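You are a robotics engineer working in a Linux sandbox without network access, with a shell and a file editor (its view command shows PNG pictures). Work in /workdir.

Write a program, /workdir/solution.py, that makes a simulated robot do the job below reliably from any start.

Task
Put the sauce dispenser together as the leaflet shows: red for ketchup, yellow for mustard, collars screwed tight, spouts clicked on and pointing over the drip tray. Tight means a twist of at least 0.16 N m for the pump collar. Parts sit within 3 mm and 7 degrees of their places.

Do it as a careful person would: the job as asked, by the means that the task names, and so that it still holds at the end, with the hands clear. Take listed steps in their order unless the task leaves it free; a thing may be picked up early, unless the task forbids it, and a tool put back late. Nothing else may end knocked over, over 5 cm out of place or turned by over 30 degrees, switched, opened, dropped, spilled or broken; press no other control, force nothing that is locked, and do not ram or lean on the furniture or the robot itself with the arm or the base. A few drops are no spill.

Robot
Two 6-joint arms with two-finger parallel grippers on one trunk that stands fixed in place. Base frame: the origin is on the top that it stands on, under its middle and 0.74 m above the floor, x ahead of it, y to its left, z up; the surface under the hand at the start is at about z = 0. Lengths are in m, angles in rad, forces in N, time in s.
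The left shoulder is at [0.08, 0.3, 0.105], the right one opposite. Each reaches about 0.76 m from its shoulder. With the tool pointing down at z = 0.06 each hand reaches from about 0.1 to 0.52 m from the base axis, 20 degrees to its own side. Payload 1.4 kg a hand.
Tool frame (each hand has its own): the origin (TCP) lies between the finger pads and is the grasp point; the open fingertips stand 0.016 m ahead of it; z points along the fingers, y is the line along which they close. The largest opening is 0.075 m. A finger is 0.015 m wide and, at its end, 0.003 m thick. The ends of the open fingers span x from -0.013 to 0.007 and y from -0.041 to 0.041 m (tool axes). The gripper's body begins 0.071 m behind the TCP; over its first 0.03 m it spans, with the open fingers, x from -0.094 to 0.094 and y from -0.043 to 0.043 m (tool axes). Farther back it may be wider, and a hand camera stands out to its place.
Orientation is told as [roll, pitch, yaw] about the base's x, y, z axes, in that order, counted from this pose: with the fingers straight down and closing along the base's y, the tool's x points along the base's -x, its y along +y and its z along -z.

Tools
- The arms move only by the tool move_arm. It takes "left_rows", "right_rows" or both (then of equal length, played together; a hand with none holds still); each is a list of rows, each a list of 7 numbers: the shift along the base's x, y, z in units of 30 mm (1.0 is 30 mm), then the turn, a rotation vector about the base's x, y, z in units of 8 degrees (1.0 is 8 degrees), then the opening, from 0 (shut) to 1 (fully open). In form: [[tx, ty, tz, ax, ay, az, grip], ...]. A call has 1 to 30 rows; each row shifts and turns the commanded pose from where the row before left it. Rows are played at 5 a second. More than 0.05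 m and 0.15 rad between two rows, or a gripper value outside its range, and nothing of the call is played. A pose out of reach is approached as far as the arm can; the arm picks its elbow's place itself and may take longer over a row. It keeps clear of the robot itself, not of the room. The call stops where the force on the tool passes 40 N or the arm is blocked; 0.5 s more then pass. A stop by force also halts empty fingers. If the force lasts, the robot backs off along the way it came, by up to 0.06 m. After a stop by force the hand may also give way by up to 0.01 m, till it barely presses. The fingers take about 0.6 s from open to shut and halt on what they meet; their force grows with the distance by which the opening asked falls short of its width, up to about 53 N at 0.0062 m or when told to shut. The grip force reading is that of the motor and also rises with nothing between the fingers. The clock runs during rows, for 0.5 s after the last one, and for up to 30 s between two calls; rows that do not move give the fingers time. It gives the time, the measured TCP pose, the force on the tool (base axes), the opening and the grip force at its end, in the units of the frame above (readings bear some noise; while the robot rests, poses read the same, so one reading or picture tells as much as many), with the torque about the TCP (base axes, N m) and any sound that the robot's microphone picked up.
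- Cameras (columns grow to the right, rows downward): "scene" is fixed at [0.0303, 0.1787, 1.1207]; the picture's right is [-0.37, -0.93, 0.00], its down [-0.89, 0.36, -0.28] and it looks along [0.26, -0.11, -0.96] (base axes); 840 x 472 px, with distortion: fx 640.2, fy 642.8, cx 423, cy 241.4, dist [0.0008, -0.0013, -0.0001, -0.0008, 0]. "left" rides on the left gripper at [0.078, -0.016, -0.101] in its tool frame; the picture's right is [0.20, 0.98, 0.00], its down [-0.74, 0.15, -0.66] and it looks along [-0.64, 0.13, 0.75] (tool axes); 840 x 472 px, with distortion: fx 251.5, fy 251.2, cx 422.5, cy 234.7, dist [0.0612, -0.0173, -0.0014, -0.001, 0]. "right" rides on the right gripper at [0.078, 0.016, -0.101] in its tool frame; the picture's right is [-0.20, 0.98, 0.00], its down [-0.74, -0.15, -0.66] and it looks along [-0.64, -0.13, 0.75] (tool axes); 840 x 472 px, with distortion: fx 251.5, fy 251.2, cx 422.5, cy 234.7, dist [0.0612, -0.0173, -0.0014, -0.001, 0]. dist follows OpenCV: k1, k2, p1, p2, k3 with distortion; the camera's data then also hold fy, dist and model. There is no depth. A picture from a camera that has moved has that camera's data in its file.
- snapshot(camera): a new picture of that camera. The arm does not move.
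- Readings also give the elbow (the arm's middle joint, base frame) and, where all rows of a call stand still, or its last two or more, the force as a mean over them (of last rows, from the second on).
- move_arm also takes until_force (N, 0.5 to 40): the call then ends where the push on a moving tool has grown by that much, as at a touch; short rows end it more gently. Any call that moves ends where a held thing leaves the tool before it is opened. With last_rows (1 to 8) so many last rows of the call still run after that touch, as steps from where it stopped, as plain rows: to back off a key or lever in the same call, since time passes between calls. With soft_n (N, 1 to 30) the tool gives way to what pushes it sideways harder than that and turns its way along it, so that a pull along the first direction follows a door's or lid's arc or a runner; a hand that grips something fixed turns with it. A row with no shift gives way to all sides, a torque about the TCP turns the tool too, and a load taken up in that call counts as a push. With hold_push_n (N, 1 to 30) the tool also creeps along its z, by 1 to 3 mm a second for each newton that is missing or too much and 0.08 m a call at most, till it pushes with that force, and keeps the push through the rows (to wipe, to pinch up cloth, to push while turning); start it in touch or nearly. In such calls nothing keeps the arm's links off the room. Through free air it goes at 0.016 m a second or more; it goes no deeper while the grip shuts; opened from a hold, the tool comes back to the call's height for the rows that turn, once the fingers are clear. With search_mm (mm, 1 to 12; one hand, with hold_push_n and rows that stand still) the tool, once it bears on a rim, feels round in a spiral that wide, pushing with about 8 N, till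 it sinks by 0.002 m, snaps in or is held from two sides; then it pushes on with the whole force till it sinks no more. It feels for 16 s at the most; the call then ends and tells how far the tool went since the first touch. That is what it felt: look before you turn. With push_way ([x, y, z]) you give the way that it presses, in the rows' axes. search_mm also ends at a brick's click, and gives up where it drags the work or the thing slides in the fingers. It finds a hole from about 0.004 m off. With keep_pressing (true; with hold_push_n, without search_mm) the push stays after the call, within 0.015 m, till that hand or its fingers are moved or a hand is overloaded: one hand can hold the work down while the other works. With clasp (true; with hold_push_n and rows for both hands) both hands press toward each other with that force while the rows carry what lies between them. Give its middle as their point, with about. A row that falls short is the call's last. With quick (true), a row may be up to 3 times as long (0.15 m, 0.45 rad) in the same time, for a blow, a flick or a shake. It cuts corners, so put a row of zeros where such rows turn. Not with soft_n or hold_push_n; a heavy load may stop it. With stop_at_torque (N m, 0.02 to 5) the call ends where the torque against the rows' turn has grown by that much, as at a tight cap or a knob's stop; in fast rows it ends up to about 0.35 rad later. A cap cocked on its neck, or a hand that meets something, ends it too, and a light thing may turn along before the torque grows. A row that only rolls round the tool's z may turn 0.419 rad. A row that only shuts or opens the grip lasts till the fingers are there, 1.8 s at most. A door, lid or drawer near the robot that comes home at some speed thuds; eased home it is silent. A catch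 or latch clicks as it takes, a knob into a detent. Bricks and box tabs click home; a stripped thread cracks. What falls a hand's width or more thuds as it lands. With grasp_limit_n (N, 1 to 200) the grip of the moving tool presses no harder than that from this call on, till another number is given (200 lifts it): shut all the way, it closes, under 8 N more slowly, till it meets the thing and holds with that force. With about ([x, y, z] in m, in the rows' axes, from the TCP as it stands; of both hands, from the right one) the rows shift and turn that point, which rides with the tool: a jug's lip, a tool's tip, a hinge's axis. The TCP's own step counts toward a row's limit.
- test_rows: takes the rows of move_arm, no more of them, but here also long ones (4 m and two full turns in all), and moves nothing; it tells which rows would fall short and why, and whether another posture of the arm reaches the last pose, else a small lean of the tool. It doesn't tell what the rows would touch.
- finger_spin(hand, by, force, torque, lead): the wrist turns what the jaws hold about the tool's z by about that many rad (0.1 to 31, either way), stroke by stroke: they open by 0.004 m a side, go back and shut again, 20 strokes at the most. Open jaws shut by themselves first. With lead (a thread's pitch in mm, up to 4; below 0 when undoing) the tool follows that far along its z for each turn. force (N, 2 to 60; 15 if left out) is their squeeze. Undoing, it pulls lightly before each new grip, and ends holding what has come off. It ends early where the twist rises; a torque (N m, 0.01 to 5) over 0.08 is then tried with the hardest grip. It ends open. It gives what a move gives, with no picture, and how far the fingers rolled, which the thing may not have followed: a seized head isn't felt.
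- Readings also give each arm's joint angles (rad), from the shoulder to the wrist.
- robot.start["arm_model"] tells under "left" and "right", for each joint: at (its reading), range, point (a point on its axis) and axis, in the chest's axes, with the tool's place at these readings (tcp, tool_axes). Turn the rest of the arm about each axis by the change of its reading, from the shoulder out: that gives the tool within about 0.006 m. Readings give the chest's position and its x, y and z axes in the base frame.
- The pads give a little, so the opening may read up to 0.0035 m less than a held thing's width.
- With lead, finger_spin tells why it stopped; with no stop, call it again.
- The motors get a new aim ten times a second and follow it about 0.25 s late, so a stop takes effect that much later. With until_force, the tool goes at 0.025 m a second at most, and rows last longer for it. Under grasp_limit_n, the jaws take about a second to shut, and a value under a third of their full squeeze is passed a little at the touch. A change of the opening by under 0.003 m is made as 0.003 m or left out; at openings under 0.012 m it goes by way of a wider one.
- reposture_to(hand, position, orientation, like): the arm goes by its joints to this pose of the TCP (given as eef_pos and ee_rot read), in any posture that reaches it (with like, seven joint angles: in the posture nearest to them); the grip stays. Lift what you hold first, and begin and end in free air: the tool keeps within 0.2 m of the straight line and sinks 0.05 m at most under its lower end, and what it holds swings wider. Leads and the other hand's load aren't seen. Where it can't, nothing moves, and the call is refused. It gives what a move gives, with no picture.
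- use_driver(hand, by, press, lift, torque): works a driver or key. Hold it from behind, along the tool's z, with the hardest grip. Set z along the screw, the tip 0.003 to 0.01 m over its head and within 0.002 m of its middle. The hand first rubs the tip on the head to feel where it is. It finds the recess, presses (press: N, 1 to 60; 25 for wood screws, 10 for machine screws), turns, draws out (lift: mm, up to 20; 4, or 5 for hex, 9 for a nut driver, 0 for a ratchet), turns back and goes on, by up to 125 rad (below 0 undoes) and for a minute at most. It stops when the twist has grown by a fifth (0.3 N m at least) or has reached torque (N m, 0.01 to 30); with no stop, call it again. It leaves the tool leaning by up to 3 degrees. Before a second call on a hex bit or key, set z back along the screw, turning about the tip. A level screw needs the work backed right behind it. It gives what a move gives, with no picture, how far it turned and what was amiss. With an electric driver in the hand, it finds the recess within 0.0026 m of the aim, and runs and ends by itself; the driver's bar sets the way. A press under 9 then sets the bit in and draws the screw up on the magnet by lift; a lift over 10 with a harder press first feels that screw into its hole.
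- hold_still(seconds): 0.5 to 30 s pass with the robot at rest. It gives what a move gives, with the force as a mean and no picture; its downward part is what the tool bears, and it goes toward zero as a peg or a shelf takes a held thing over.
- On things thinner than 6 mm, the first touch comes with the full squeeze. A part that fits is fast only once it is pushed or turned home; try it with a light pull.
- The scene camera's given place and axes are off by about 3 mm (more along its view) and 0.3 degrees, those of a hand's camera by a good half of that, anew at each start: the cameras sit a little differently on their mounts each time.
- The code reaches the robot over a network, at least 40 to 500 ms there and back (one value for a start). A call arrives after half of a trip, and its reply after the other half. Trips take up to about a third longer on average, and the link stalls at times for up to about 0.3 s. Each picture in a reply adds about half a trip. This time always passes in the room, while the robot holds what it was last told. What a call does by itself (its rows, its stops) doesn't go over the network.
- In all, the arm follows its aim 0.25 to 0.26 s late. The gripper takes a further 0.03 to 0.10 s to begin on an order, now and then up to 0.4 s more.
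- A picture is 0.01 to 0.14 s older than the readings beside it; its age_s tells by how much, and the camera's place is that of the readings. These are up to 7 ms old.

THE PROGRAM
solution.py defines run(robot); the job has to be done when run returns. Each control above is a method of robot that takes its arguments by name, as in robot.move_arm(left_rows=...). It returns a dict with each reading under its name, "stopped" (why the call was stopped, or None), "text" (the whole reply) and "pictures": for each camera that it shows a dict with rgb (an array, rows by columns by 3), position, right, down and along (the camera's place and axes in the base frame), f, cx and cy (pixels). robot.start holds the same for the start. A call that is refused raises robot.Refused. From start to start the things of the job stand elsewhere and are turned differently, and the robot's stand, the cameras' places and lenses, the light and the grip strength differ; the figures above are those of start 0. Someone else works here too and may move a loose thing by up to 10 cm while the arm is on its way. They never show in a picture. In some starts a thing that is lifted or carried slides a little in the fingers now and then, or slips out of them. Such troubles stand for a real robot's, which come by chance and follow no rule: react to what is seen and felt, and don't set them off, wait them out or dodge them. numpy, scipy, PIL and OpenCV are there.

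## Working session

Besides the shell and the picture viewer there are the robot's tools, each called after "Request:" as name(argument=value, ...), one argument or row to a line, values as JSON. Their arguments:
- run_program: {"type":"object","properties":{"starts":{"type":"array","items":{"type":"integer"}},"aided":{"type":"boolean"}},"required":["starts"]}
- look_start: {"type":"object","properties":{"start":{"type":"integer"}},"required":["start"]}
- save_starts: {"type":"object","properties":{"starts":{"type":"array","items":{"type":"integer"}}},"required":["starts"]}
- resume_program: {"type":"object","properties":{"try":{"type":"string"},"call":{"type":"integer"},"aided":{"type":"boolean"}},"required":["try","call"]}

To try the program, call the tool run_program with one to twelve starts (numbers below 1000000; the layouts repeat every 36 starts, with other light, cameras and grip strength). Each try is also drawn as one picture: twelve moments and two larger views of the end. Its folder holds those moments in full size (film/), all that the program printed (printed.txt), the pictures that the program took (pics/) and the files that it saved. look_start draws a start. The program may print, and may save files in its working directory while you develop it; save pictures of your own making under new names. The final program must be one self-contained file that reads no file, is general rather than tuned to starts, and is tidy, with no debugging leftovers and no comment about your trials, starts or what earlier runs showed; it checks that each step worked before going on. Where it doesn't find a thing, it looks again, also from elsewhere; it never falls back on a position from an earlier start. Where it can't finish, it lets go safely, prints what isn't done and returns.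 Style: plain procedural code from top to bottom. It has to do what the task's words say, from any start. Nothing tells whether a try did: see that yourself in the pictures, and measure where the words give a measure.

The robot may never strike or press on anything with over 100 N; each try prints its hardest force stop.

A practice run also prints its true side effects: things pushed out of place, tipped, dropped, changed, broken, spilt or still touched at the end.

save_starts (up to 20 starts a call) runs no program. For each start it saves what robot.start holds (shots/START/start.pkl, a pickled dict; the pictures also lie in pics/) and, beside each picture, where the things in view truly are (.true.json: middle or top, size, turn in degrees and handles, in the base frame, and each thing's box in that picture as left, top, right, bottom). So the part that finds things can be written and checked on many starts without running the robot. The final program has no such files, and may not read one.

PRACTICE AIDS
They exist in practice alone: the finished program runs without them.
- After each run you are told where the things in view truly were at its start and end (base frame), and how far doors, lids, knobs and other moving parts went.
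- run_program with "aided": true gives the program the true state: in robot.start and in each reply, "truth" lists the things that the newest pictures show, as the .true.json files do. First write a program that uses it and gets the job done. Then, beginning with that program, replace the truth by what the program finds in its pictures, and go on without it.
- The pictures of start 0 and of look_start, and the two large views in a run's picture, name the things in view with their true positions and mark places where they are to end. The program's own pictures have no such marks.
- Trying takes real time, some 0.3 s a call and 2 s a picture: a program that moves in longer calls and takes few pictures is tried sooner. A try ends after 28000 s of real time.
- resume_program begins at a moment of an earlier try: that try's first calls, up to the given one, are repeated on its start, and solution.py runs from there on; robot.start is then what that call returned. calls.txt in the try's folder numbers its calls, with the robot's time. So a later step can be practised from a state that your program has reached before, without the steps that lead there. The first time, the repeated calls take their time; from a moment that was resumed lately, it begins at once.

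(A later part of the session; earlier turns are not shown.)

```bash
cd /workdir; ls; wc -l src/*; cat ed.py; cat build.py; cat f.sh lv.sh st.sh
```

```text
an.py
ba.py
ba2.py
ba3.py
build.py
cal1.pkl
cal2.pkl
cal3.pkl
cal4.pkl
calib.py
cl.py
cm.py
cp.py
crop.py
dev.py
e.py
ed.py
errm.py
exp.py
exp1.py
exp_old.py
f.sh
hv.py
hx.py
hx2.py
jl.py
lg.py
lv.sh
maps.py
mont.py
o1.txt
o2.txt
off.py
old
picks.pkl
pics
pl.py
rel.py
rp.py
runs
shots
show.py
sl.py
solution.py
sq.py
src
st.sh
start0
sv.py
t.py
t1.py
t2.py
t3.py
t4.py
t5.py
t6.py
tr.py
v
why.py
why2.py
    74 src/a_head.py
   174 src/b_shapes.py
   111 src/c_arm.py
   164 src/d_motion.py
   251 src/e_sight.py
   144 src/f_plan.py
   318 src/g_find.py
   130 src/h_calib.py
   203 src/i_grasp.py
   753 src/j_handle.py
   180 src/k_job.py
  2502 total
def sub(f,a,b,n=1):
    import glob
    f=glob.glob('/workdir/src/'+f+'*')[0] if not f.endswith('.py') else '/workdir/'+f
    s=open(f).read(); assert s.count(a)==n,(f,a,s.count(a)); open(f,'w').write(s.replace(a,b))
def cut(f,a,b,new):
    """Replaces from a up to (not including) b; b None: to the end."""
    import glob
    f=glob.glob('/workdir/src/'+f+'*')[0] if not f.endswith('.py') else '/workdir/'+f
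    s=open(f).read(); assert s.count(a)==1,(f,a,s.count(a)); i=s.index(a); j=len(s) if b is None else s.index(b,i+1)
    open(f,'w').write(s[:i]+new+s[j:])
"""build.py final | dev [RUN CALL [function in exp.py]]"""
import sys,glob,os
def source(dev,resume=None):
    s=''.join(open(f).read() for f in sorted(glob.glob('/workdir/src/*.py')))
    if not dev: return ''.join(l for l in s.splitlines(True) if '#DEV' not in l)
    return s+open('/workdir/dev.py').read()+f'\nRESUME = {resume!r}\n'+f"STEPS[:] = STEPS[:{os.environ.get('N', 13)}]\n"+(open('/workdir/exp.py').read() if resume and len(resume)>2 else '')
if __name__=='__main__':
    a=sys.argv[2:]
    s=source(sys.argv[1]=='dev',(a[0],int(a[1]),*a[2:]) if a else None); compile(s,'solution.py','exec')
    open('/workdir/solution.py','w').write(s); print(len(s.splitlines()),'lines')
#!/bin/bash
./lv.sh $1 $2 $3 "  miss\|refit\|slid?\|  found${4:+\|$4}" | sed -E 's/bear ([0-9.]+) \[[^]]*\]/b\1/; s/held ([0-9.]+) ([0-9.]+) \[[^]]*\]/h\1 \2/; s/np.int64//' | cut -c1-150
#!/bin/bash
# lv.sh RUN FROM TO [exclude pattern]
awk -v a=$2 -v b=$3 '{n=substr($1,2)+0; if(n>=a&&n<=b) print}' runs/$1/dbg.txt | grep -v "None stops so far\|${4:-  found}" | sed -E 's/array//g; s/ +/ /g; s/pump //' | cut -c1-190
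#!/bin/bash
# st.sh RUNPREFIX : one line per start
for d in runs/$1_*; do
  echo "$(basename $d) $(tail -n1 $d/dbg.txt | cut -c1-40) done $(grep -c DONE $d/dbg.txt) | $(grep 'SETBACK\|Error' $d/dbg.txt | sed -E 's/^\[([0-9]+) [0-9]+s\] SETBACK (the )?/\1 /' | cut -c1-42 | head -${2:-8} | tr '\n' ';')"
done
```

```bash
cd /workdir; cat src/a_head* src/b_shapes* src/c_arm*
```

```text
"""Assembles the sauce dispenser in the leaflet's order.

Poses are 4x4 matrices in a frame whose z = 0 is the table top. The scene camera maps
the table, the hand cameras calibrate the arms on that map, and every part is then
picked, lined up over its place by sight, fitted and checked.
"""
from itertools import chain, combinations, islice
from types import SimpleNamespace

import cv2
import numpy as np
from scipy import ndimage
from scipy.linalg import block_diag
from scipy.spatial.transform import Rotation

MM, DEG = 0.001, np.pi / 180
SIDE, OTHER = {"left": 1.0, "right": -1.0}, {"left": "right", "right": "left"}
S = SimpleNamespace()  # all that the program knows about the robot and the table


# ---------------------------------------------------------------- geometry

def shift(x=0.0, y=0.0, z=0.0):
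    T = np.tile(np.eye(4), np.broadcast(x, y, z).shape + (1, 1))
    T[..., 0, 3], T[..., 1, 3], T[..., 2, 3] = x, y, z
    return T


def turn(axis, angle):
    i, j = {"x": (1, 2), "y": (2, 0), "z": (0, 1)}[axis]
    T = np.tile(np.eye(4), np.shape(angle) + (1, 1))
    T[..., i, i] = T[..., j, j] = np.cos(angle)
    T[..., j, i], T[..., i, j] = np.sin(angle), -np.sin(angle)
    return T


def pose(place, axes):
    T = shift(*place)
    T[:3, :3] = axes
    return T


def apply(T, points):
    return points @ np.swapaxes(T[..., :3, :3], -1, -2) + (T[..., None, :3, 3] if T.ndim > 2 else T[:3, 3])


def nudged(T, step):
    """T shifted by step[:3] and turned about its own origin by step[3:], in the outer axes."""
    return pose(T[:3, 3] + step[:3], cv2.Rodrigues(np.array(step[3:], float))[0] @ T[:3, :3])


def difference(T, origin):
    """The step that nudges origin to T."""
    return np.r_[T[:3, 3] - origin[:3, 3], Rotation.from_matrix(T[:3, :3] @ origin[:3, :3].T).as_rotvec()]


def axes_along(direction):
    z = direction / norm(direction)
    x = np.cross([0, 1, 0] if abs(z[1]) < 0.9 else [1, 0, 0], z)
    x /= norm(x)
    return np.array([x, np.cross(z, x), z]).T


def heading(T):
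    return np.arctan2(T[1, 0], T[0, 0])


def leaning(T):
    return np.arccos(np.clip(T[2, 2], -1, 1))


inv, norm = np.linalg.inv, np.linalg.norm
DOWN = turn("y", np.pi)


# ---------------------------------------------------------------- the parts' shapes (mm)

def solid(form, T, size):
    return SimpleNamespace(form=form, T=T, back=inv(T), size=np.array(size, float) * MM)


def cylinder(radius, z0, z1, x=0, y=0, top=None):
    return solid("cylinder", shift(x * MM, y * MM, z0 * MM), [radius, top or radius, z1 - z0])


def tube(radius, a, b):
    along = np.subtract(b, a)
    return solid("cylinder", pose(np.multiply(a, MM), axes_along(along)), [radius, radius, norm(along)])


def box(low, high):
    return solid("box", shift(*np.add(low, high) / 2 * MM), np.subtract(high, low) / 2)


def ring(radius, z, x=0, y=0):
    return solid("ring", shift(x * MM, y * MM, z * MM), [radius])


def rim(x, y, z):
    return solid("rim", shift(z=z * MM), [x, y, 0])


SHAPES = {
    "dispenser": [box([-115, -18.4, 0], [115, 81.6, 90]), box([-99.7, -81.5, 0], [99.7, -18.4, 10.3])]
    + [s for x in (-60, 60) for s in (cylinder(24, 90, 104, x, 31.6), ring(18.4, 104, x, 31.6))],
    "tray": [box([-93.6, -23.6, 2.5], [93.6, 23.6, 22]), rim(92, 22, 22)],
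    "barrel": [cylinder(18, 2.3, 75), cylinder(23, 75, 79), cylinder(18, 79, 97), ring(13.9, 97),
               cylinder(15.8, 0, 2.3, top=18)],
    "ball": [solid("sphere", shift(z=9.5 * MM), [9.5])],
    "spring": [cylinder(12.7, 0.3, 39.7)],
    "plunger": [cylinder(10.8, 0, 2.3, top=13), cylinder(13, 2.3, 16), cylinder(6.8, 16, 78), cylinder(6.8, 78, 80, top=5)],
    "collar": [cylinder(29, 0, 18.7), cylinder(29, 18.7, 23, top=23.7), cylinder(23.7, 23, 40), ring(7.4, 40), ring(24.7, 0)],
    "spout": [cylinder(17, 0, 26), cylinder(17, 26, 30, top=14), tube(4.2, [0, 0, 19.5], [0, -73, 19.5]),
              tube(4.2, [0, -73, 19.5], [0, -81, 9.3])],
    "rest": [box([-50, -20, 0], [50, 20, 14])],
}
NOZZLE = np.r_[np.linspace([0, -22, 19.5], [0, -70, 19.5], 13), np.linspace([0, -74, 18], [0, -79, 12], 3)] * MM  # its middle line
LABELS = {"red": box([-105, -18.7, 50], [-15, -18.4, 75]), "yellow": box([15, -18.7, 50], [105, -18.4, 75])}
SHAPES["dispenser"] += LABELS.values()
PLACES = {"front": shift(0, -51.7 * MM), "red": shift(-60 * MM, 31.6 * MM), "yellow": shift(60 * MM, 31.6 * MM)}

ANGLES = (np.arange(48) + 0.5) * 2 * np.pi / 48
CIRCLE = np.c_[np.cos(ANGLES), np.sin(ANGLES), 0 * ANGLES]
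CORNERS = np.array([[x, y, z] for x in (-1, 1) for y in (-1, 1) for z in (-1, 1)], float)
BOX_EDGES = [(a, b) for a in CORNERS for b in CORNERS if (b >= a).all() and (b - a).sum() == 2]
RIM_EDGES = [(a, b) for a, b in BOX_EDGES if b[2] < 0]


def corners(s):
    """Points whose convex hull is the solid."""
    if s.form == "box":
        return apply(s.T, np.vstack([np.linspace(a, b, 9) for a, b in BOX_EDGES]) * s.size)
    if s.form == "sphere":
        return apply(s.T, np.vstack([CIRCLE[::3] * np.cos(a) + [0, 0, np.sin(a)] for a in np.arange(-3, 4) / 2]) * s.size)
    return apply(s.T, np.vstack([CIRCLE[::2] * s.size[0], CIRCLE[::2] * s.size[1] + [0, 0, s.size[2]]]))


SOLIDS = {kind: [s for s in shape if s.form not in ("ring", "rim")] for kind, shape in SHAPES.items()}  # the others are mere edges
HULLS = {kind: [corners(s) for s in solids] for kind, solids in SOLIDS.items()}
POINTS = {kind: np.vstack(hulls) for kind, hulls in HULLS.items()}
MIDDLE = {kind: (points.min(0) + points.max(0)) / 2 for kind, points in POINTS.items()}
RADIUS = {kind: norm(points - MIDDLE[kind], axis=1).max() for kind, points in POINTS.items()}


def on_its_side(kind, slope):
    T = turn("y", (90 - slope) * DEG) @ shift(*-MIDDLE[kind])
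    return shift(z=-apply(T, POINTS[kind])[:, 2].min()) @ T


LYING = {kind: on_its_side(kind, slope) for kind, slope in (("barrel", 3.9), ("plunger", -5.7), ("spring", 0), ("collar", -13))}
UPTURNED_COLLAR = on_its_side("collar", -90)


def distance_to(kind, points):
    """Signed distance of points (in the part's frame) from the part."""
    nearest = np.full(points.shape[:-1], np.inf)
    for s in SOLIDS[kind]:
        p = apply(s.back, points)
        if s.form == "box":
            d = abs(p) - s.size
        elif s.form == "sphere":
            d = norm(p, axis=-1, keepdims=True) - s.size
        else:
            d = np.stack([norm(p[..., :2], axis=-1) - s.size[:2].max(), abs(p[..., 2] - s.size[2] / 2) - s.size[2] / 2], -1)
        nearest = np.minimum(nearest, norm(np.maximum(d, 0), axis=-1) + np.minimum(d.max(-1), 0))
    return nearest


def hides(kind, points, eye):
    """Which points the part hides from the eye (all in the part's frame)."""
    hidden = np.zeros(len(points), bool)
    for s in SOLIDS[kind]:
        p = apply(s.back, points)
        ray = apply(s.back, eye) - p + 1e-12
        enter, leave = np.zeros(len(p)), np.ones(len(p))
        slabs = []
        if s.form == "box":
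            slabs = [(k, 2e-5 - s.size[k], s.size[k] - 2e-5) for k in range(3)]
        else:
            n = 3 if s.form == "sphere" else 2
            a, b = (ray[:, :n] ** 2).sum(1), (p[:, :n] * ray[:, :n]).sum(1)
            root = np.sqrt(np.maximum(b * b - a * ((p[:, :n] ** 2).sum(1) - (s.size[:2].min() - 2e-4) ** 2), 0))
            enter, leave = np.maximum(enter, (-b - root) / a), np.minimum(leave, (root - b) / a)
            if n == 2:
                slabs = [(2, 2e-5, s.size[2] - 2e-5)]
        for k, low, high in slabs:
            t0, t1 = (low - p[:, k]) / ray[:, k], (high - p[:, k]) / ray[:, k]
            enter, leave = np.maximum(enter, np.minimum(t0, t1)), np.minimum(leave, np.maximum(t0, t1))
        hidden |= leave > enter + 1e-6
    return hidden


def mirrored_horizon(eye):
    """On a mirror ball of radius 1: the border of the part that doesn't show the table."""
    normals = eye / norm(eye) + CIRCLE
    return normals / norm(normals, axis=1, keepdims=True)


def outline(kind, eye):
    """The part's edges and silhouette as seen from the eye: points, and steps to their neighbours."""
    points, steps = [], []
    for s in SHAPES[kind]:
        e = apply(s.back, eye)
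        rings, lines = [], []
        if s.form == "ring":
            rings = [CIRCLE * s.size]
        elif s.form == "sphere":
            rings = [mirrored_horizon(e) * s.size]
        elif s.form in ("box", "rim"):
            lines = np.array(BOX_EDGES if s.form == "box" else RIM_EDGES) * s.size
        else:
            rings = [CIRCLE * s.size[0], CIRCLE * s.size[1] + [0, 0, s.size[2]]]
            for side in (-1, 1):
                a = np.arctan2(e[1], e[0]) + side * np.arccos(min(1, s.size[0] / (norm(e[:2]) + 1e-9)))
                out = np.array([np.cos(a), np.sin(a), 0])
                lines.append((out * s.size[0], out * s.size[1] + [0, 0, s.size[2]]))
        for r in rings:
            points.append(apply(s.T, r))
            steps.append((np.roll(r, -1, 0) - np.roll(r, 1, 0)) / 2 @ s.T[:3, :3].T)
        for a, b in lines:
            n = min(int(norm(b - a) / (2.5 * MM)), 40)
            if n:
                points.append(apply(s.T, a + (b - a) * (np.arange(n)[:, None] + 0.5) / n))
                steps.append(np.tile(s.T[:3, :3] @ (b - a) / n, (n, 1)))
    return np.vstack(points), np.vstack(steps)


def new_thing(kind, colour):
    """state is loose, held or fitted; a fitted part has a place, and a seat in the dispenser's frame."""
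    return SimpleNamespace(kind=kind, colour=colour, T=np.eye(4), state="loose", place=None, may_lie=False, sought=False)


def middle_of(thing):
    return apply(thing.T, MIDDLE[thing.kind])


def lowest(thing):
    return apply(thing.T, POINTS[thing.kind])[:, 2].min()


def displacement(thing, before):
    """How far any point of the thing is from where an earlier pose has it."""
    return norm(apply(thing.T, POINTS[thing.kind]) - apply(before, POINTS[thing.kind]), axis=1).max()


def lying(T):
    return leaning(T) > 45 * DEG


# ---------------------------------------------------------------- the arms

# Joints: base, shoulder, elbow, wrist pitch, wrist yaw, roll.
SHOULDER, UPPER_ARM, FOREARM, FOREARM_BEND, WRIST = shift(0.02, 0, 0.1053), 0.264, 0.2522, 0.2405, 0.0742
TCP_ON_WRIST = shift(0.0445, 0, 0.166)
JOINT_LOW = np.array([-2.58, -1.535, 0.3, -1.535, -1.535, -2.059])
JOINT_HIGH = np.array([2.58, 2.059, 3.05, 1.535, 1.535, 2.059])
FRICTION = np.array([6.5, 22, 17, 22, 15, 11]) * 1e-3  # how far a moving joint trails its command
DROOP = np.array([0, -4, 1, -1, 0, 0]) * 1e-3  # where the command lies when friction bears nothing
KICK = np.array([14, 40, 31, 39, 30, 24]) * 1e-3  # the short pulse that just frees a joint
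JUMP = np.array([3, 3.5, 4, 2.5, 2, 2.5]) * 1e-3  # how unevenly it then moves
STIFFNESS = np.array([80, 80, 80, 10, 10, 10.0])
SAG = np.array([0.4, 0.4, 0.7]) * DEG
FULL_OPENING = 0.075
# Calibration of an arm: joint offsets, shift of its base, shift and turn of its camera.
ARM_DOUBT = np.r_[np.array([0.5, 0.5, 0.5, 3, 3, 3]) * DEG, [15 * MM] * 3, [1.5 * MM] * 3, [0.2 * DEG] * 3]


def base_of(hand):
    return np.array([0.06, 0.3 * SIDE[hand], 0.0])


def links(hand, q):
    """Frames at the shoulder, the elbow, the wrist's pitch joint, its middle, and the tool."""
    shoulder = shift(*base_of(hand)) @ turn("z", q[..., 0]) @ SHOULDER @ turn("y", q[..., 1])
    elbow = shoulder @ shift(z=UPPER_ARM) @ turn("y", q[..., 2] - FOREARM_BEND)
    pitch = elbow @ shift(z=FOREARM) @ turn("y", q[..., 3] + FOREARM_BEND)
    wrist = pitch @ shift(z=WRIST)
    return shoulder, elbow, pitch, wrist, wrist @ turn("x", -q[..., 4]) @ turn("z", -q[..., 5]) @ TCP_ON_WRIST


def solve_joints(hand, T):
    """Inverse of links(). For a pose out of reach, the elbow comes out beyond its range."""
    w = (T @ inv(TCP_ON_WRIST))[..., :3, 3] - base_of(hand)
    swing = np.arctan2(w[..., 1], w[..., 0])
    local = turn("z", -swing) @ T
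    pitch = np.arctan2(local[..., 0, 2], local[..., 2, 2]) % (2 * np.pi)
    x = np.hypot(w[..., 0], w[..., 1]) - SHOULDER[0, 3] - WRIST * np.sin(pitch)
    z = w[..., 2] - SHOULDER[2, 3] - WRIST * np.cos(pitch)
    cosine = (x * x + z * z - UPPER_ARM ** 2 - FOREARM ** 2) / (2 * UPPER_ARM * FOREARM)
    bend = np.arccos(np.clip(cosine, -1, 1))
    lift = np.arctan2(x, z) - np.arctan2(FOREARM * np.sin(bend), UPPER_ARM + FOREARM * np.cos(bend))
    return np.stack([swing, lift, bend + FOREARM_BEND, pitch - lift - bend - FOREARM_BEND,
                     np.arcsin(np.clip(local[..., 1, 2], -1, 1)), -np.arctan2(local[..., 1, 0], local[..., 1, 1])], -1)


def joint_room(q):
    return np.minimum(q - JOINT_LOW, JOINT_HIGH - q).min(-1)


def joint_error(q, calibration):
    """True joint angles less the read ones."""
    lever = np.sin(np.cumsum(q[..., 1:4], -1) - [0, FOREARM_BEND, 0])
    error = np.zeros(q.shape) + calibration[:6]
    error[..., 1:4] += SAG * lever @ np.array([[0.6, 0, 0], [0.4, 1, 0], [0, 0, 1]])
    return error


def true_links(hand, q, calibration=None):
    calibration = S.calibration[hand] if calibration is None else calibration
    base = S.slack[hand] @ shift(*calibration[6:9])
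    return [base @ T for T in links(hand, q + joint_error(q, calibration))]


def tool_at(hand, q):
    return true_links(hand, q)[-1]


def joints_for(hand, T):
    """The joint readings at which the tool truly stands at T."""
    calibration = S.calibration[hand]
    q = solve_joints(hand, shift(*-calibration[6:9]) @ inv(S.slack[hand]) @ T)
    return q - joint_error(q - joint_error(q, calibration), calibration)


def camera_at(hand, q, calibration):
    return true_links(hand, q, calibration)[-1] @ nudged(S.mount[hand], calibration[9:])


def jacobian(hand, point):
    """How a point that rides on the tool shifts and turns with each joint."""
    frames = tool_at(hand, S.q[hand] + np.vstack([np.zeros(6), np.eye(6) * 1e-5])) @ shift(*point)
    return np.array([difference(T, frames[0]) for T in frames[1:]]).T / 1e-5


# Balls (x, y, z, radius in mm) that fill the robot. A finger's y counts from its pad.
FINGER_BALLS = np.array([[2, 1, 12, 4], [2, 1, 3, 5], [-7, 1, 2, 5], [1, 2, -12, 7], [-14, 2, -12, 7],
                         [-2, 5, -28, 10], [-20, 5, -28, 10], [-5, 10, -45, 13], [-28, 10, -45, 13],
                         [-7, 12, -60, 14], [-30, 12, -60, 14], [-55, 12, -62, 14]]) * MM
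BODY_BALLS = np.array([[x, y, -80, 18] for x in (-10, -44, -78) for y in (-28, 0, 28)]
                      + [[-44.5, 0, z, 34] for z in (-112, -140, -170)]
                      + [[84, -17, -107, 17], [52, -12, -114, 11], [25, -8, -120, 11], [0, -4, -125, 11]]) * MM
LINK_BALLS = [np.array(balls) * MM for balls in (
    [[0, 0, -50, 48], [0, 0, 0, 50], [0, 0, 60, 42], [0, 0, 115, 38], [0, 0, 170, 42], [0, 0, 220, 52]],
    [[0, 0, 0, 54], [-40, 0, 40, 45], [-45, 0, 90, 38], [-32, 0, 140, 36], [-18, 0, 190, 38]],
    [[0, 0, 0, 46]], [[-55, 0, -5, 42]])]
ARM_BALL_COUNT = sum(len(balls) for balls in LINK_BALLS)
TRUNK_BALLS = np.array([[0, 0, 15, 52]] + [[min(0, (100 - z) * 0.325), 0, z, 42 if z < 120 else 30] for z in range(60, 900, 30)]) * MM


def hand_balls(hand, opening):
    finger = FINGER_BALLS + [0, opening / 2, 0, 0]
    return np.vstack([finger, finger * [1, -1, 1, 1], BODY_BALLS * [1, SIDE[hand], 1, 1]])


def arm_balls(hand, q, on_tool):
    groups = LINK_BALLS + [on_tool]
    centres = [apply(T, balls[:, :3]) for T, balls in zip(true_links(hand, q), groups)]
    return np.concatenate(centres, -2), np.concatenate([balls[:, 3] for balls in groups])
```

```bash
cd /workdir; cat src/d_* src/e_*
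```

```text
# ---------------------------------------------------------------- moving

def read_pose(reply, hand):
    axes = Rotation.from_euler("xyz", reply[hand + "_ee_rot"]).as_matrix()
    return pose(reply[hand + "_eef_pos"], axes) @ DOWN


def take_readings(reply):
    S.reply = reply
    S.snaps += "snap" in reply["text"] or "click" in reply["text"]
    for hand in SIDE:
        S.q[hand] = solve_joints(hand, read_pose(reply, hand))
        S.opening[hand] = reply[hand + "_opening"]
        if S.held[hand]:
            S.held[hand].T = tool_now(hand) @ S.held[hand].in_hand


def begin(robot):
    S.robot, S.snaps, S.scene_error, S.room = robot, 0, np.zeros(6), np.ones(MAP_SIZE)
    S.things, S.missing, S.ghosts, S.failed = [], [new_thing(*wanted) for wanted in WANTED], [], []
    S.dispenser = S.missing[0]
    S.q, S.opening, S.held, S.synced = {}, {}, dict.fromkeys(SIDE), dict.fromkeys(SIDE, False)
    S.grip = dict.fromkeys(SIDE, 1.0)
    S.kick = {hand: np.array([KICK, KICK]) for hand in SIDE}
    S.calibration = {hand: np.zeros(15) for hand in SIDE}
    S.slack = {hand: np.eye(4) for hand in SIDE}  # what the last picture showed of an arm's remaining error
    take_readings(robot.start)
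    S.home, S.command = dict(S.q), dict(S.q)
    S.mount = {hand: inv(read_pose(robot.start, hand)) @ camera_pose(robot.start["pictures"][hand]) for hand in SIDE}


def tool_now(hand):
    return tool_at(hand, S.q[hand])


def rows_through(hand, commands):
    """Rows of move_arm that take the commanded joint angles through the given ones."""
    rows, before = [], S.command[hand]
    for q in np.clip(commands, JOINT_LOW + 0.004, JOINT_HIGH - 0.004):
        for count in range(1, 200):
            poses = links(hand, np.linspace(before, q, count + 1))[-1]
            shifts = np.diff(poses[:, :3, 3], axis=0)
            turns = Rotation.from_matrix(poses[1:, :3, :3] @ np.swapaxes(poses[:-1, :3, :3], 1, 2)).as_rotvec()
            if norm(shifts, axis=1).max() < 0.048 and norm(turns, axis=1).max() < 0.145:
                break
        rows += np.c_[shifts / 0.03, turns / (8 * DEG), [S.grip[hand]] * count].tolist()
        before = q
    S.command[hand] = before
    return rows


def send(hand, commands, **options):
    """Plays joint commands. False if the call was cut short; the command is then no longer known."""
    rows = rows_through(hand, commands)
    for k in range(0, len(rows), 30):
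        take_readings(S.robot.move_arm(**{hand + "_rows": rows[k:k + 30]}, **options))
        astray = k + 30 >= len(rows) and abs(S.q[hand] - S.command[hand]).max() > 0.35
        if S.reply["stopped"] or "would meet" in S.reply["text"] or astray:
            S.command, S.synced = dict(S.q), dict.fromkeys(SIDE, False)
            return False
    return True


def resync(hand):
    """Where the command isn't known: commands the pose that the hand has."""
    if S.synced[hand]:
        return
    q = np.clip(S.q[hand], JOINT_LOW + 0.05, JOINT_HIGH - 0.05)
    T = links(hand, q)[-1]
    angles = Rotation.from_matrix((T @ inv(DOWN))[:3, :3]).as_euler("xyz")
    try:
        take_readings(S.robot.reposture_to(hand=hand, position=T[:3, 3].tolist(), orientation=angles.tolist(),
                                           like=S.reply[hand + "_joint angles"]))
    except S.robot.Refused:
        return
    S.command[hand], S.synced[hand] = q, True


def leading(hand, path):
    """Commands for a path of joint readings, each leading its joint by the friction."""
    before, lead, commands = S.q[hand], np.zeros(6), []
    for q in path:
        moving = abs(q - before) > 2.5e-3
        lead = np.where(moving, np.sign(q - before) * FRICTION, lead)
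        before = np.where(moving, q, before)
        commands.append(q + lead)
    return np.array(commands + commands[-1:]) + DROOP


def follow(hand, path):
    """Moves along a path of joint readings. The last command lies where friction holds the joints best."""
    resync(hand)
    return send(hand, [*leading(hand, path), path[-1] + DROOP])


def relax(hand):
    resync(hand)
    send(hand, [S.q[hand] + DROOP])


def line_to(hand, goal, step=12 * MM):
    """Joint readings along the straight line to the goal, or None if it leaves the arm's reach."""
    start = tool_now(hand)
    whole = difference(goal, start)
    count = int(max(norm(whole[:3]) / step, norm(whole[3:]) / (6 * step))) + 1
    path = joints_for(hand, np.array([nudged(start, whole * min(k / (count - 0.6), 1)) for k in range(1, count + 1)]))
    return path if joint_room(path).min() > -0.03 else None


def glide(hand, goal, step=12 * MM):
    path = line_to(hand, goal, step)
    return path is not None and follow(hand, path)


def pulse(hand, steps):
    """Jogs joints by small steps: a short command past their stiction, then back to rest."""
    resync(hand)
    start, way = S.q[hand], np.sign(steps)
    which = (way > 0).astype(int), np.arange(6)
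    rest = start + DROOP + steps
    send(hand, [rest + way * S.kick[hand][which], rest])
    short = (start + steps - S.q[hand]) * way
    S.kick[hand][which] = np.clip(S.kick[hand][which] + np.clip(0.8 * short, -4e-3, 4e-3), 0.6 * KICK, 1.6 * KICK)


JOINT_SETS = [list(joints) for n in (1, 2, 3, 4) for joints in combinations(range(6), n)]


def trim(hand, goal, point, weights):
    """Brings a point of the tool nearer to where the goal pose has it, by the joints that do so most surely.

    weights (6x6) says how much each part of the error matters.
    """
    J = weights @ jacobian(hand, point)
    wanted = weights @ difference(goal @ shift(*point), tool_now(hand) @ shift(*point))
    options = []
    for joints in JOINT_SETS:
        steps = np.zeros(6)
        steps[joints] = np.linalg.lstsq(J[:, joints], wanted, rcond=None)[0]
        scatter = norm(J, axis=0) * (steps != 0) * (JUMP + 0.2 * abs(steps))
        options.append((norm(J @ steps - wanted) ** 2 + 0.5 * scatter @ scatter, steps))
    steps = min(options, key=lambda option: option[0])[1]
    pulse(hand, steps * min(1, 0.03 / abs(steps).max()))


def settle(hand, goal, within=1.5 * MM, tries=6):
    """Brings the tool to the goal by its readings. Gives by how much it misses it."""
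    weights = np.diag([1, 1, 1, 0.03, 0.03, 0.03])
    for attempt in range(tries + 1):
        miss = norm(weights @ difference(goal, tool_now(hand)))
        if miss < within * (1 + 0.15 * attempt) or attempt == tries:
            return miss
        S.synced[hand] &= attempt != 3
        if miss > 9 * MM:
            glide(hand, goal)
        else:
            trim(hand, goal, np.zeros(3), weights)


def set_grip(hand, opening, force=200):
    S.grip[hand] = float(np.clip(opening / FULL_OPENING, 0, 1))
    take_readings(S.robot.move_arm(**{hand + "_rows": [[0.0] * 6 + [S.grip[hand]]] * 2}, grasp_limit_n=force))


# ---------------------------------------------------------------- pictures

FINGER_HULLS = [np.array(points) * MM for points in (
    [[7, 0, 16], [7, 3, 16], [-4, 0, 15], [-4, 3, 15], [8, 0, -15], [8, 7, -15], [-22, 0, -15], [-22, 7, -15]],
    [[8, 0, -15], [8, 7, -15], [-22, 0, -15], [-22, 7, -15], [8, 25, -53], [8, 26, -70], [8, 0, -70], [-55, 0, -70],
     [-55, 26, -70]])]
BODY_HULL = corners(box([-94, -48, -110], [8, 48, -63]))


def camera_pose(picture):
    axes = np.array([picture["right"], picture["down"], picture["along"]]).T
    return pose(picture["position"], Rotation.from_matrix(axes).as_matrix())


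def project(view, points):
    p = (points - view.T[:3, 3]) @ view.T[:3, :3]
    xy = p[..., :2] / np.maximum(p[..., 2:], 1e-3)
    x, y = xy[..., 0], xy[..., 1]
    k1, k2, p1, p2, k3 = view.dist
    r2 = np.minimum(x * x + y * y, 4.2)
    scale = 1 + r2 * (k1 + r2 * (k2 + r2 * k3))
    bent = np.stack([x * scale + 2 * p1 * x * y + p2 * (r2 + 2 * x * x),
                     y * scale + p1 * (r2 + 2 * y * y) + 2 * p2 * x * y], -1)
    return np.clip(bent * view.f + view.centre, -3000, 3000)


def depth_in(view, points):
    return (points - view.T[:3, 3]) @ view.T[:3, 2]


def at_pixels(image, pixels, outside=0):
    x, y = np.round(pixels[..., 0]).astype(int), np.round(pixels[..., 1]).astype(int)
    inside = (x >= 2) & (y >= 2) & (x < image.shape[1] - 2) & (y < image.shape[0] - 2)
    return np.where(inside, image[y * inside, x * inside], outside)


def paint(mask, pixels, value=1):
    cv2.fillConvexPoly(mask, cv2.convexHull(np.round(pixels * 16).astype(np.int32)), value, shift=4)


def robot_mask(view):
    """The pixels that the robot may cover."""
    mask = np.zeros(view.image.shape[:2], np.uint8)
    groups = [(TRUNK_BALLS[:, :3], TRUNK_BALLS[:, 3])]
    for hand in SIDE:
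        centres, radii = arm_balls(hand, S.q[hand], hand_balls(hand, S.opening[hand]))
        if hand == view.camera:
            tool = view.T @ inv(nudged(S.mount[hand], S.calibration[hand][9:]))
            fingers = [(hull + [0, S.opening[hand] / 2, 0]) * [1, s, 1] for hull in FINGER_HULLS for s in (-1, 1)]
            for hull in fingers + [BODY_HULL]:
                paint(mask, project(view, apply(tool, hull)))
            centres, radii = centres[:6], radii[:6]
        else:
            radii = radii + np.where(np.arange(len(radii)) < ARM_BALL_COUNT, 15, 8) * MM
        groups.append((centres, radii))
        plate = base_of(hand) + CORNERS * [0.04, 0.105, 0.002]
        if depth_in(view, plate).min() > 0.02:
            paint(mask, project(view, plate))
    for centres, radii in groups:
        for centre, radius in zip(centres - view.T[:3, 3], radii):
            if centre @ view.T[:3, 2] > 1.2 * radius:
                rim = CIRCLE[::3] @ axes_along(centre).T * radius / np.sqrt(1 - (radius / norm(centre)) ** 2)
                paint(mask, project(view, view.T[:3, 3] + centre + rim))
    return cv2.dilate(mask, np.ones((3, 3) if view.camera == "scene" else (7, 7))) > 0


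def view_of(camera, picture):
    view = SimpleNamespace(camera=camera, image=cv2.GaussianBlur(picture["rgb"].astype(np.float32), (0, 0), 0.6),
                           f=np.array([picture["f"], picture.get("fy", picture["f"])]),
                           centre=np.array([picture["cx"], picture["cy"]]), dist=picture.get("dist", np.zeros(5)),
                           given=camera_pose(picture), tones=None)
    if camera == "scene":
        view.T = nudged(view.given, S.scene_error)
    else:
        view.q = S.q[camera] = solve_joints(camera, view.given @ inv(S.mount[camera]))
        view.T = camera_at(camera, view.q, S.calibration[camera])
        if S.held[camera]:
            S.held[camera].T = tool_now(camera) @ S.held[camera].in_hand
    view.robot = robot_mask(view)
    view.n = D.n  #DEV
    return view


def look(camera):
    return view_of(camera, S.robot.snapshot(camera=camera)["pictures"][camera])


# ---------------------------------------------------------------- fitting shapes to edges

SWELL = {"spring": 1.0}  # by how many pixels a whole outline may look wider or narrower; a quarter for the rest
TRUST = 0.1  # neighbouring edge points err alike, so each counts for this much of a measurement
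SHINY = ("ball", "spring")  # these mirror their surroundings and show few true edges


def in_the_way(view, points, but):
    """Which points other things hide."""
    eye, hidden = view.T[:3, 3], np.zeros(len(points), bool)
    rays = (points - eye) / norm(points - eye, axis=1, keepdims=True)
    for thing in S.things:
        near = norm(np.cross(rays, middle_of(thing) - eye), axis=1) < RADIUS[thing.kind]
        if thing is not but and near.any():
            back = inv(thing.T)
            hidden[near] |= hides(thing.kind, apply(back, points[near]), apply(back, eye))
    return hidden


def edge_offsets(view, pixels, normals, reach, outermost):
    """Along each normal: the distance to the likeliest edge in the picture, and its strength."""
    pitch = 0.5 if reach <= 6 else 1.0
    along = np.arange(-reach - 1, reach + 1.01, pitch)
    profile = 0
    for side in (-1, 0, 1):
        grid = ((pixels + side * normals[:, ::-1] * [1, -1])[:, None] + along[:, None] * normals[:, None]).astype(np.float32)
        profile = profile + cv2.remap(view.image, grid, None, cv2.INTER_LINEAR, borderMode=cv2.BORDER_REPLICATE) / 3
    slope = norm(profile[:, 2:] - profile[:, :-2], axis=2) / (2 * pitch)
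    before, here, after, along = slope[:, :-2], slope[:, 1:-1], slope[:, 2:], along[2:-2]
    merit = ((here >= before) & (here > after)) * np.sqrt(here)
    merit = np.minimum(merit, 3) * np.exp(along / 2 / reach) if outermost else merit * np.exp(-(along / reach) ** 2)
    best = np.arange(len(pixels)), merit.argmax(1)
    a, b, c = before[best], here[best], after[best]
    return along[best[1]] + pitch * np.clip(0.5 * (a - c) / np.minimum(a - 2 * b + c, -1e-6), -0.5, 0.5), b * (merit[best] > 0)


def sharp_edges(kind, points, steps, eye):
    """Of a part's edges, those with something farther off behind them: its silhouette, and the near inside of the tray's rim."""
    across = np.cross(steps, points - eye)
    sides = (points - eye) @ (across / norm(across, axis=1, keepdims=True)).T
    sharp = np.minimum(sides.max(0), -sides.min(0)) < 0.3 * MM
    if kind == "tray":
        inner = (abs(points[:, :2]) < POINTS[kind].max(0)[:2] - MM).all(1)
        sharp = np.where(inner, across[:, 2] * np.cross(steps, points)[:, 2] < 0, sharp)
    return sharp


def edge_terms(view, thing, pivot, reach):
    """For the thing's visible edges: how they move as it shifts and turns about the pivot, and where the picture has them."""
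    eye = apply(inv(thing.T), view.T[:3, 3])
    local, steps = outline(thing.kind, eye)
    points = apply(thing.T, local)
    pixels = project(view, points)
    seen = ~at_pixels(view.robot, pixels, True)
    if seen.sum() < 8:
        return None
    tangents = (project(view, points + 0.1 * steps @ thing.T[:3, :3].T) - pixels) * 10
    length = norm(tangents, axis=1) + 1e-9
    normals = tangents[:, ::-1] * [1, -1] / length[:, None]
    normals *= np.sign(((pixels - pixels.mean(0)) * normals).sum(1, keepdims=True))
    if thing.kind in ("tray", *SHINY):
        seen &= sharp_edges(thing.kind, local, steps, eye)
    seen[seen] = ~hides(thing.kind, local[seen], eye)
    seen[seen] = ~in_the_way(view, points[seen], thing)
    if seen.sum() < 8:
        return None
    points, pixels, normals = points[seen], pixels[seen], normals[seen]
    pull = np.stack([((project(view, points + 1e-5 * e) - pixels) * normals).sum(1) / 1e-5 for e in np.eye(3)], 1)
    offsets, strength = edge_offsets(view, pixels, normals, reach, thing.kind in SHINY)
    return SimpleNamespace(J=np.c_[pull, np.cross(points - pivot, pull)], offsets=offsets, strength=strength,
                           points=points, pixels=pixels, normals=normals, spacing=np.minimum(length[seen] / 3, 1))


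def all_edges(view, things, pivot, reach):
    found = [terms for terms in (edge_terms(view, thing, pivot, reach) for thing in things) if terms]
    return found and SimpleNamespace(**{name: np.concatenate([getattr(t, name) for t in found]) for name in vars(found[0])})


def edge_scorer(view, things):
    """The things' visible edge points, and a function that rates pixels for them by the edges that the picture has near there."""
    terms = all_edges(view, things, np.zeros(3), 2)
    if not terms:
        return np.zeros((0, 3)), lambda pixels: pixels.sum((-1, -2))
    dx, dy = (cv2.Sobel(view.image, -1, *d) / 8 for d in ((1, 0), (0, 1)))
    maps = [cv2.GaussianBlur(np.minimum(norm(dx * np.cos(a) + dy * np.sin(a), axis=2), 8), (0, 0), 3) for a in np.arange(4) * np.pi / 4]
    maps = np.array([m - across for m, across in zip(maps, maps[2:] + maps[:2])]) * ~view.robot
    bins = np.round(np.arctan2(terms.normals[::2, 1], terms.normals[::2, 0]) * 4 / np.pi).astype(int) % 4

    def rate(pixels):
        x, y = np.moveaxis(np.clip(pixels, 0, np.array(maps.shape[:0:-1]) - 1).astype(int), -1, 0)
        return maps[bins, y, x] @ terms.spacing[::2]

    return terms.points[::2], rate


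def confirmed(found):
    """The share of the expected edges that the picture shows."""
    return sum(t.spacing @ ((abs(t.offsets) < 0.9) & (t.strength > 2.5)) for t in found) / (1 + sum(t.spacing.sum() for t in found))


def robust(terms, residuals, reach):
    return terms.spacing * np.minimum(terms.strength / 8, 1) ** 2 / 0.6 ** 2 / (1 + (residuals / (0.35 * reach)) ** 2) ** 2


def refine(view, things, frame, doubt, start=np.zeros(6), reaches=(5, 3, 2, 2)):
    """The motion that lays the things, moved as one, over the picture's edges.

    doubt is the spread of its shift (mm) and turn (degrees) in the frame's axes, about the
    frame's origin. Also gives the share of the expected edges that the picture then confirms.
    """
    axes = np.kron(np.eye(2), frame[:3, :3])
    swell = SWELL.get(things[0].kind, 0.25)
    belief = block_diag(axes @ np.diag(np.multiply(doubt, [MM] * 3 + [DEG] * 3) ** -2) @ axes.T, swell ** -2)
    moved, x, match = SimpleNamespace(**vars(view)), np.array(start), 0.0
    for reach in reaches:
        moved.T = frame @ inv(nudged(frame, x)) @ view.T
        terms = all_edges(moved, things, frame[:3, 3], reach)
        if not terms:
            break
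        J, step = np.c_[terms.J, np.ones(len(terms.J))], np.zeros(7)
        for _ in range(4):
            weighted = J.T * robust(terms, terms.offsets - J @ step, reach) * TRUST
            step = np.linalg.solve(weighted @ J + belief, weighted @ terms.offsets - belief @ np.r_[x, 0])
        terms.offsets -= np.clip(step[6], -2 * swell, 2 * swell)
        x, match = x + step[:6], confirmed([terms])
    return nudged(frame, x) @ inv(frame), match


def likely_starts(view, things, frame, doubt):
    """Of many motions within about twice the doubt, some unlike ones that lay the things over edges."""
    points, rate = edge_scorer(view, things)
    spread = np.where(np.greater(doubt, 1), doubt, 0) * ([2 * MM] * 3 + [2 * DEG] * 3)
    steps = np.random.default_rng(0).normal(size=(4000, 6)) * spread @ np.kron(np.eye(2), frame[:3, :3].T)

    def pixels_after(steps):
        return project(view, points + steps[:, None, :3] + np.cross(steps[:, None, 3:], points - frame[:3, 3]))

    merits = np.concatenate([rate(pixels_after(some)) for some in np.split(steps, 20)])
    steps = steps[np.argsort(-merits)[:150 if len(points) else 0]]
    pixels, chosen = pixels_after(steps), []
    for k in range(len(steps)):
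        if len(chosen) < 8 and all(norm(pixels[k] - pixels[other], axis=1).mean() > 5 for other in chosen):
            chosen.append(k)
    return steps[chosen]


def refit(view, things, frame, doubt, start, enough=0.65):
    """refine(), but where the fit is poor it is tried again from other starts."""
    fits = [refine(view, things, frame, doubt, start, (7, 4, 2, 2))]
    if fits[0][1] < enough:
        fits += [refine(view, things, frame, np.multiply(doubt, 2), other, (7, 4, 2, 2)) for other in likely_starts(view, things, frame, doubt)]
        log("    refit", things[0].kind, np.round([fit[1] for fit in fits], 2))  #DEV
    best = max(fits, key=lambda fit: fit[1])
    return best if best[1] > fits[0][1] + 0.05 else fits[0]


def fit_near(view, thing, nominal, frame, doubt, enough=0.55):
    """Fits the thing to the picture, from where it is believed to be and drawn toward the nominal pose."""
    start = difference(thing.T @ inv(nominal) @ frame, frame)
    thing.T = nominal
    motion, match = refit(view, [thing], frame, doubt, start, enough)
    thing.T = motion @ nominal
    return match
```

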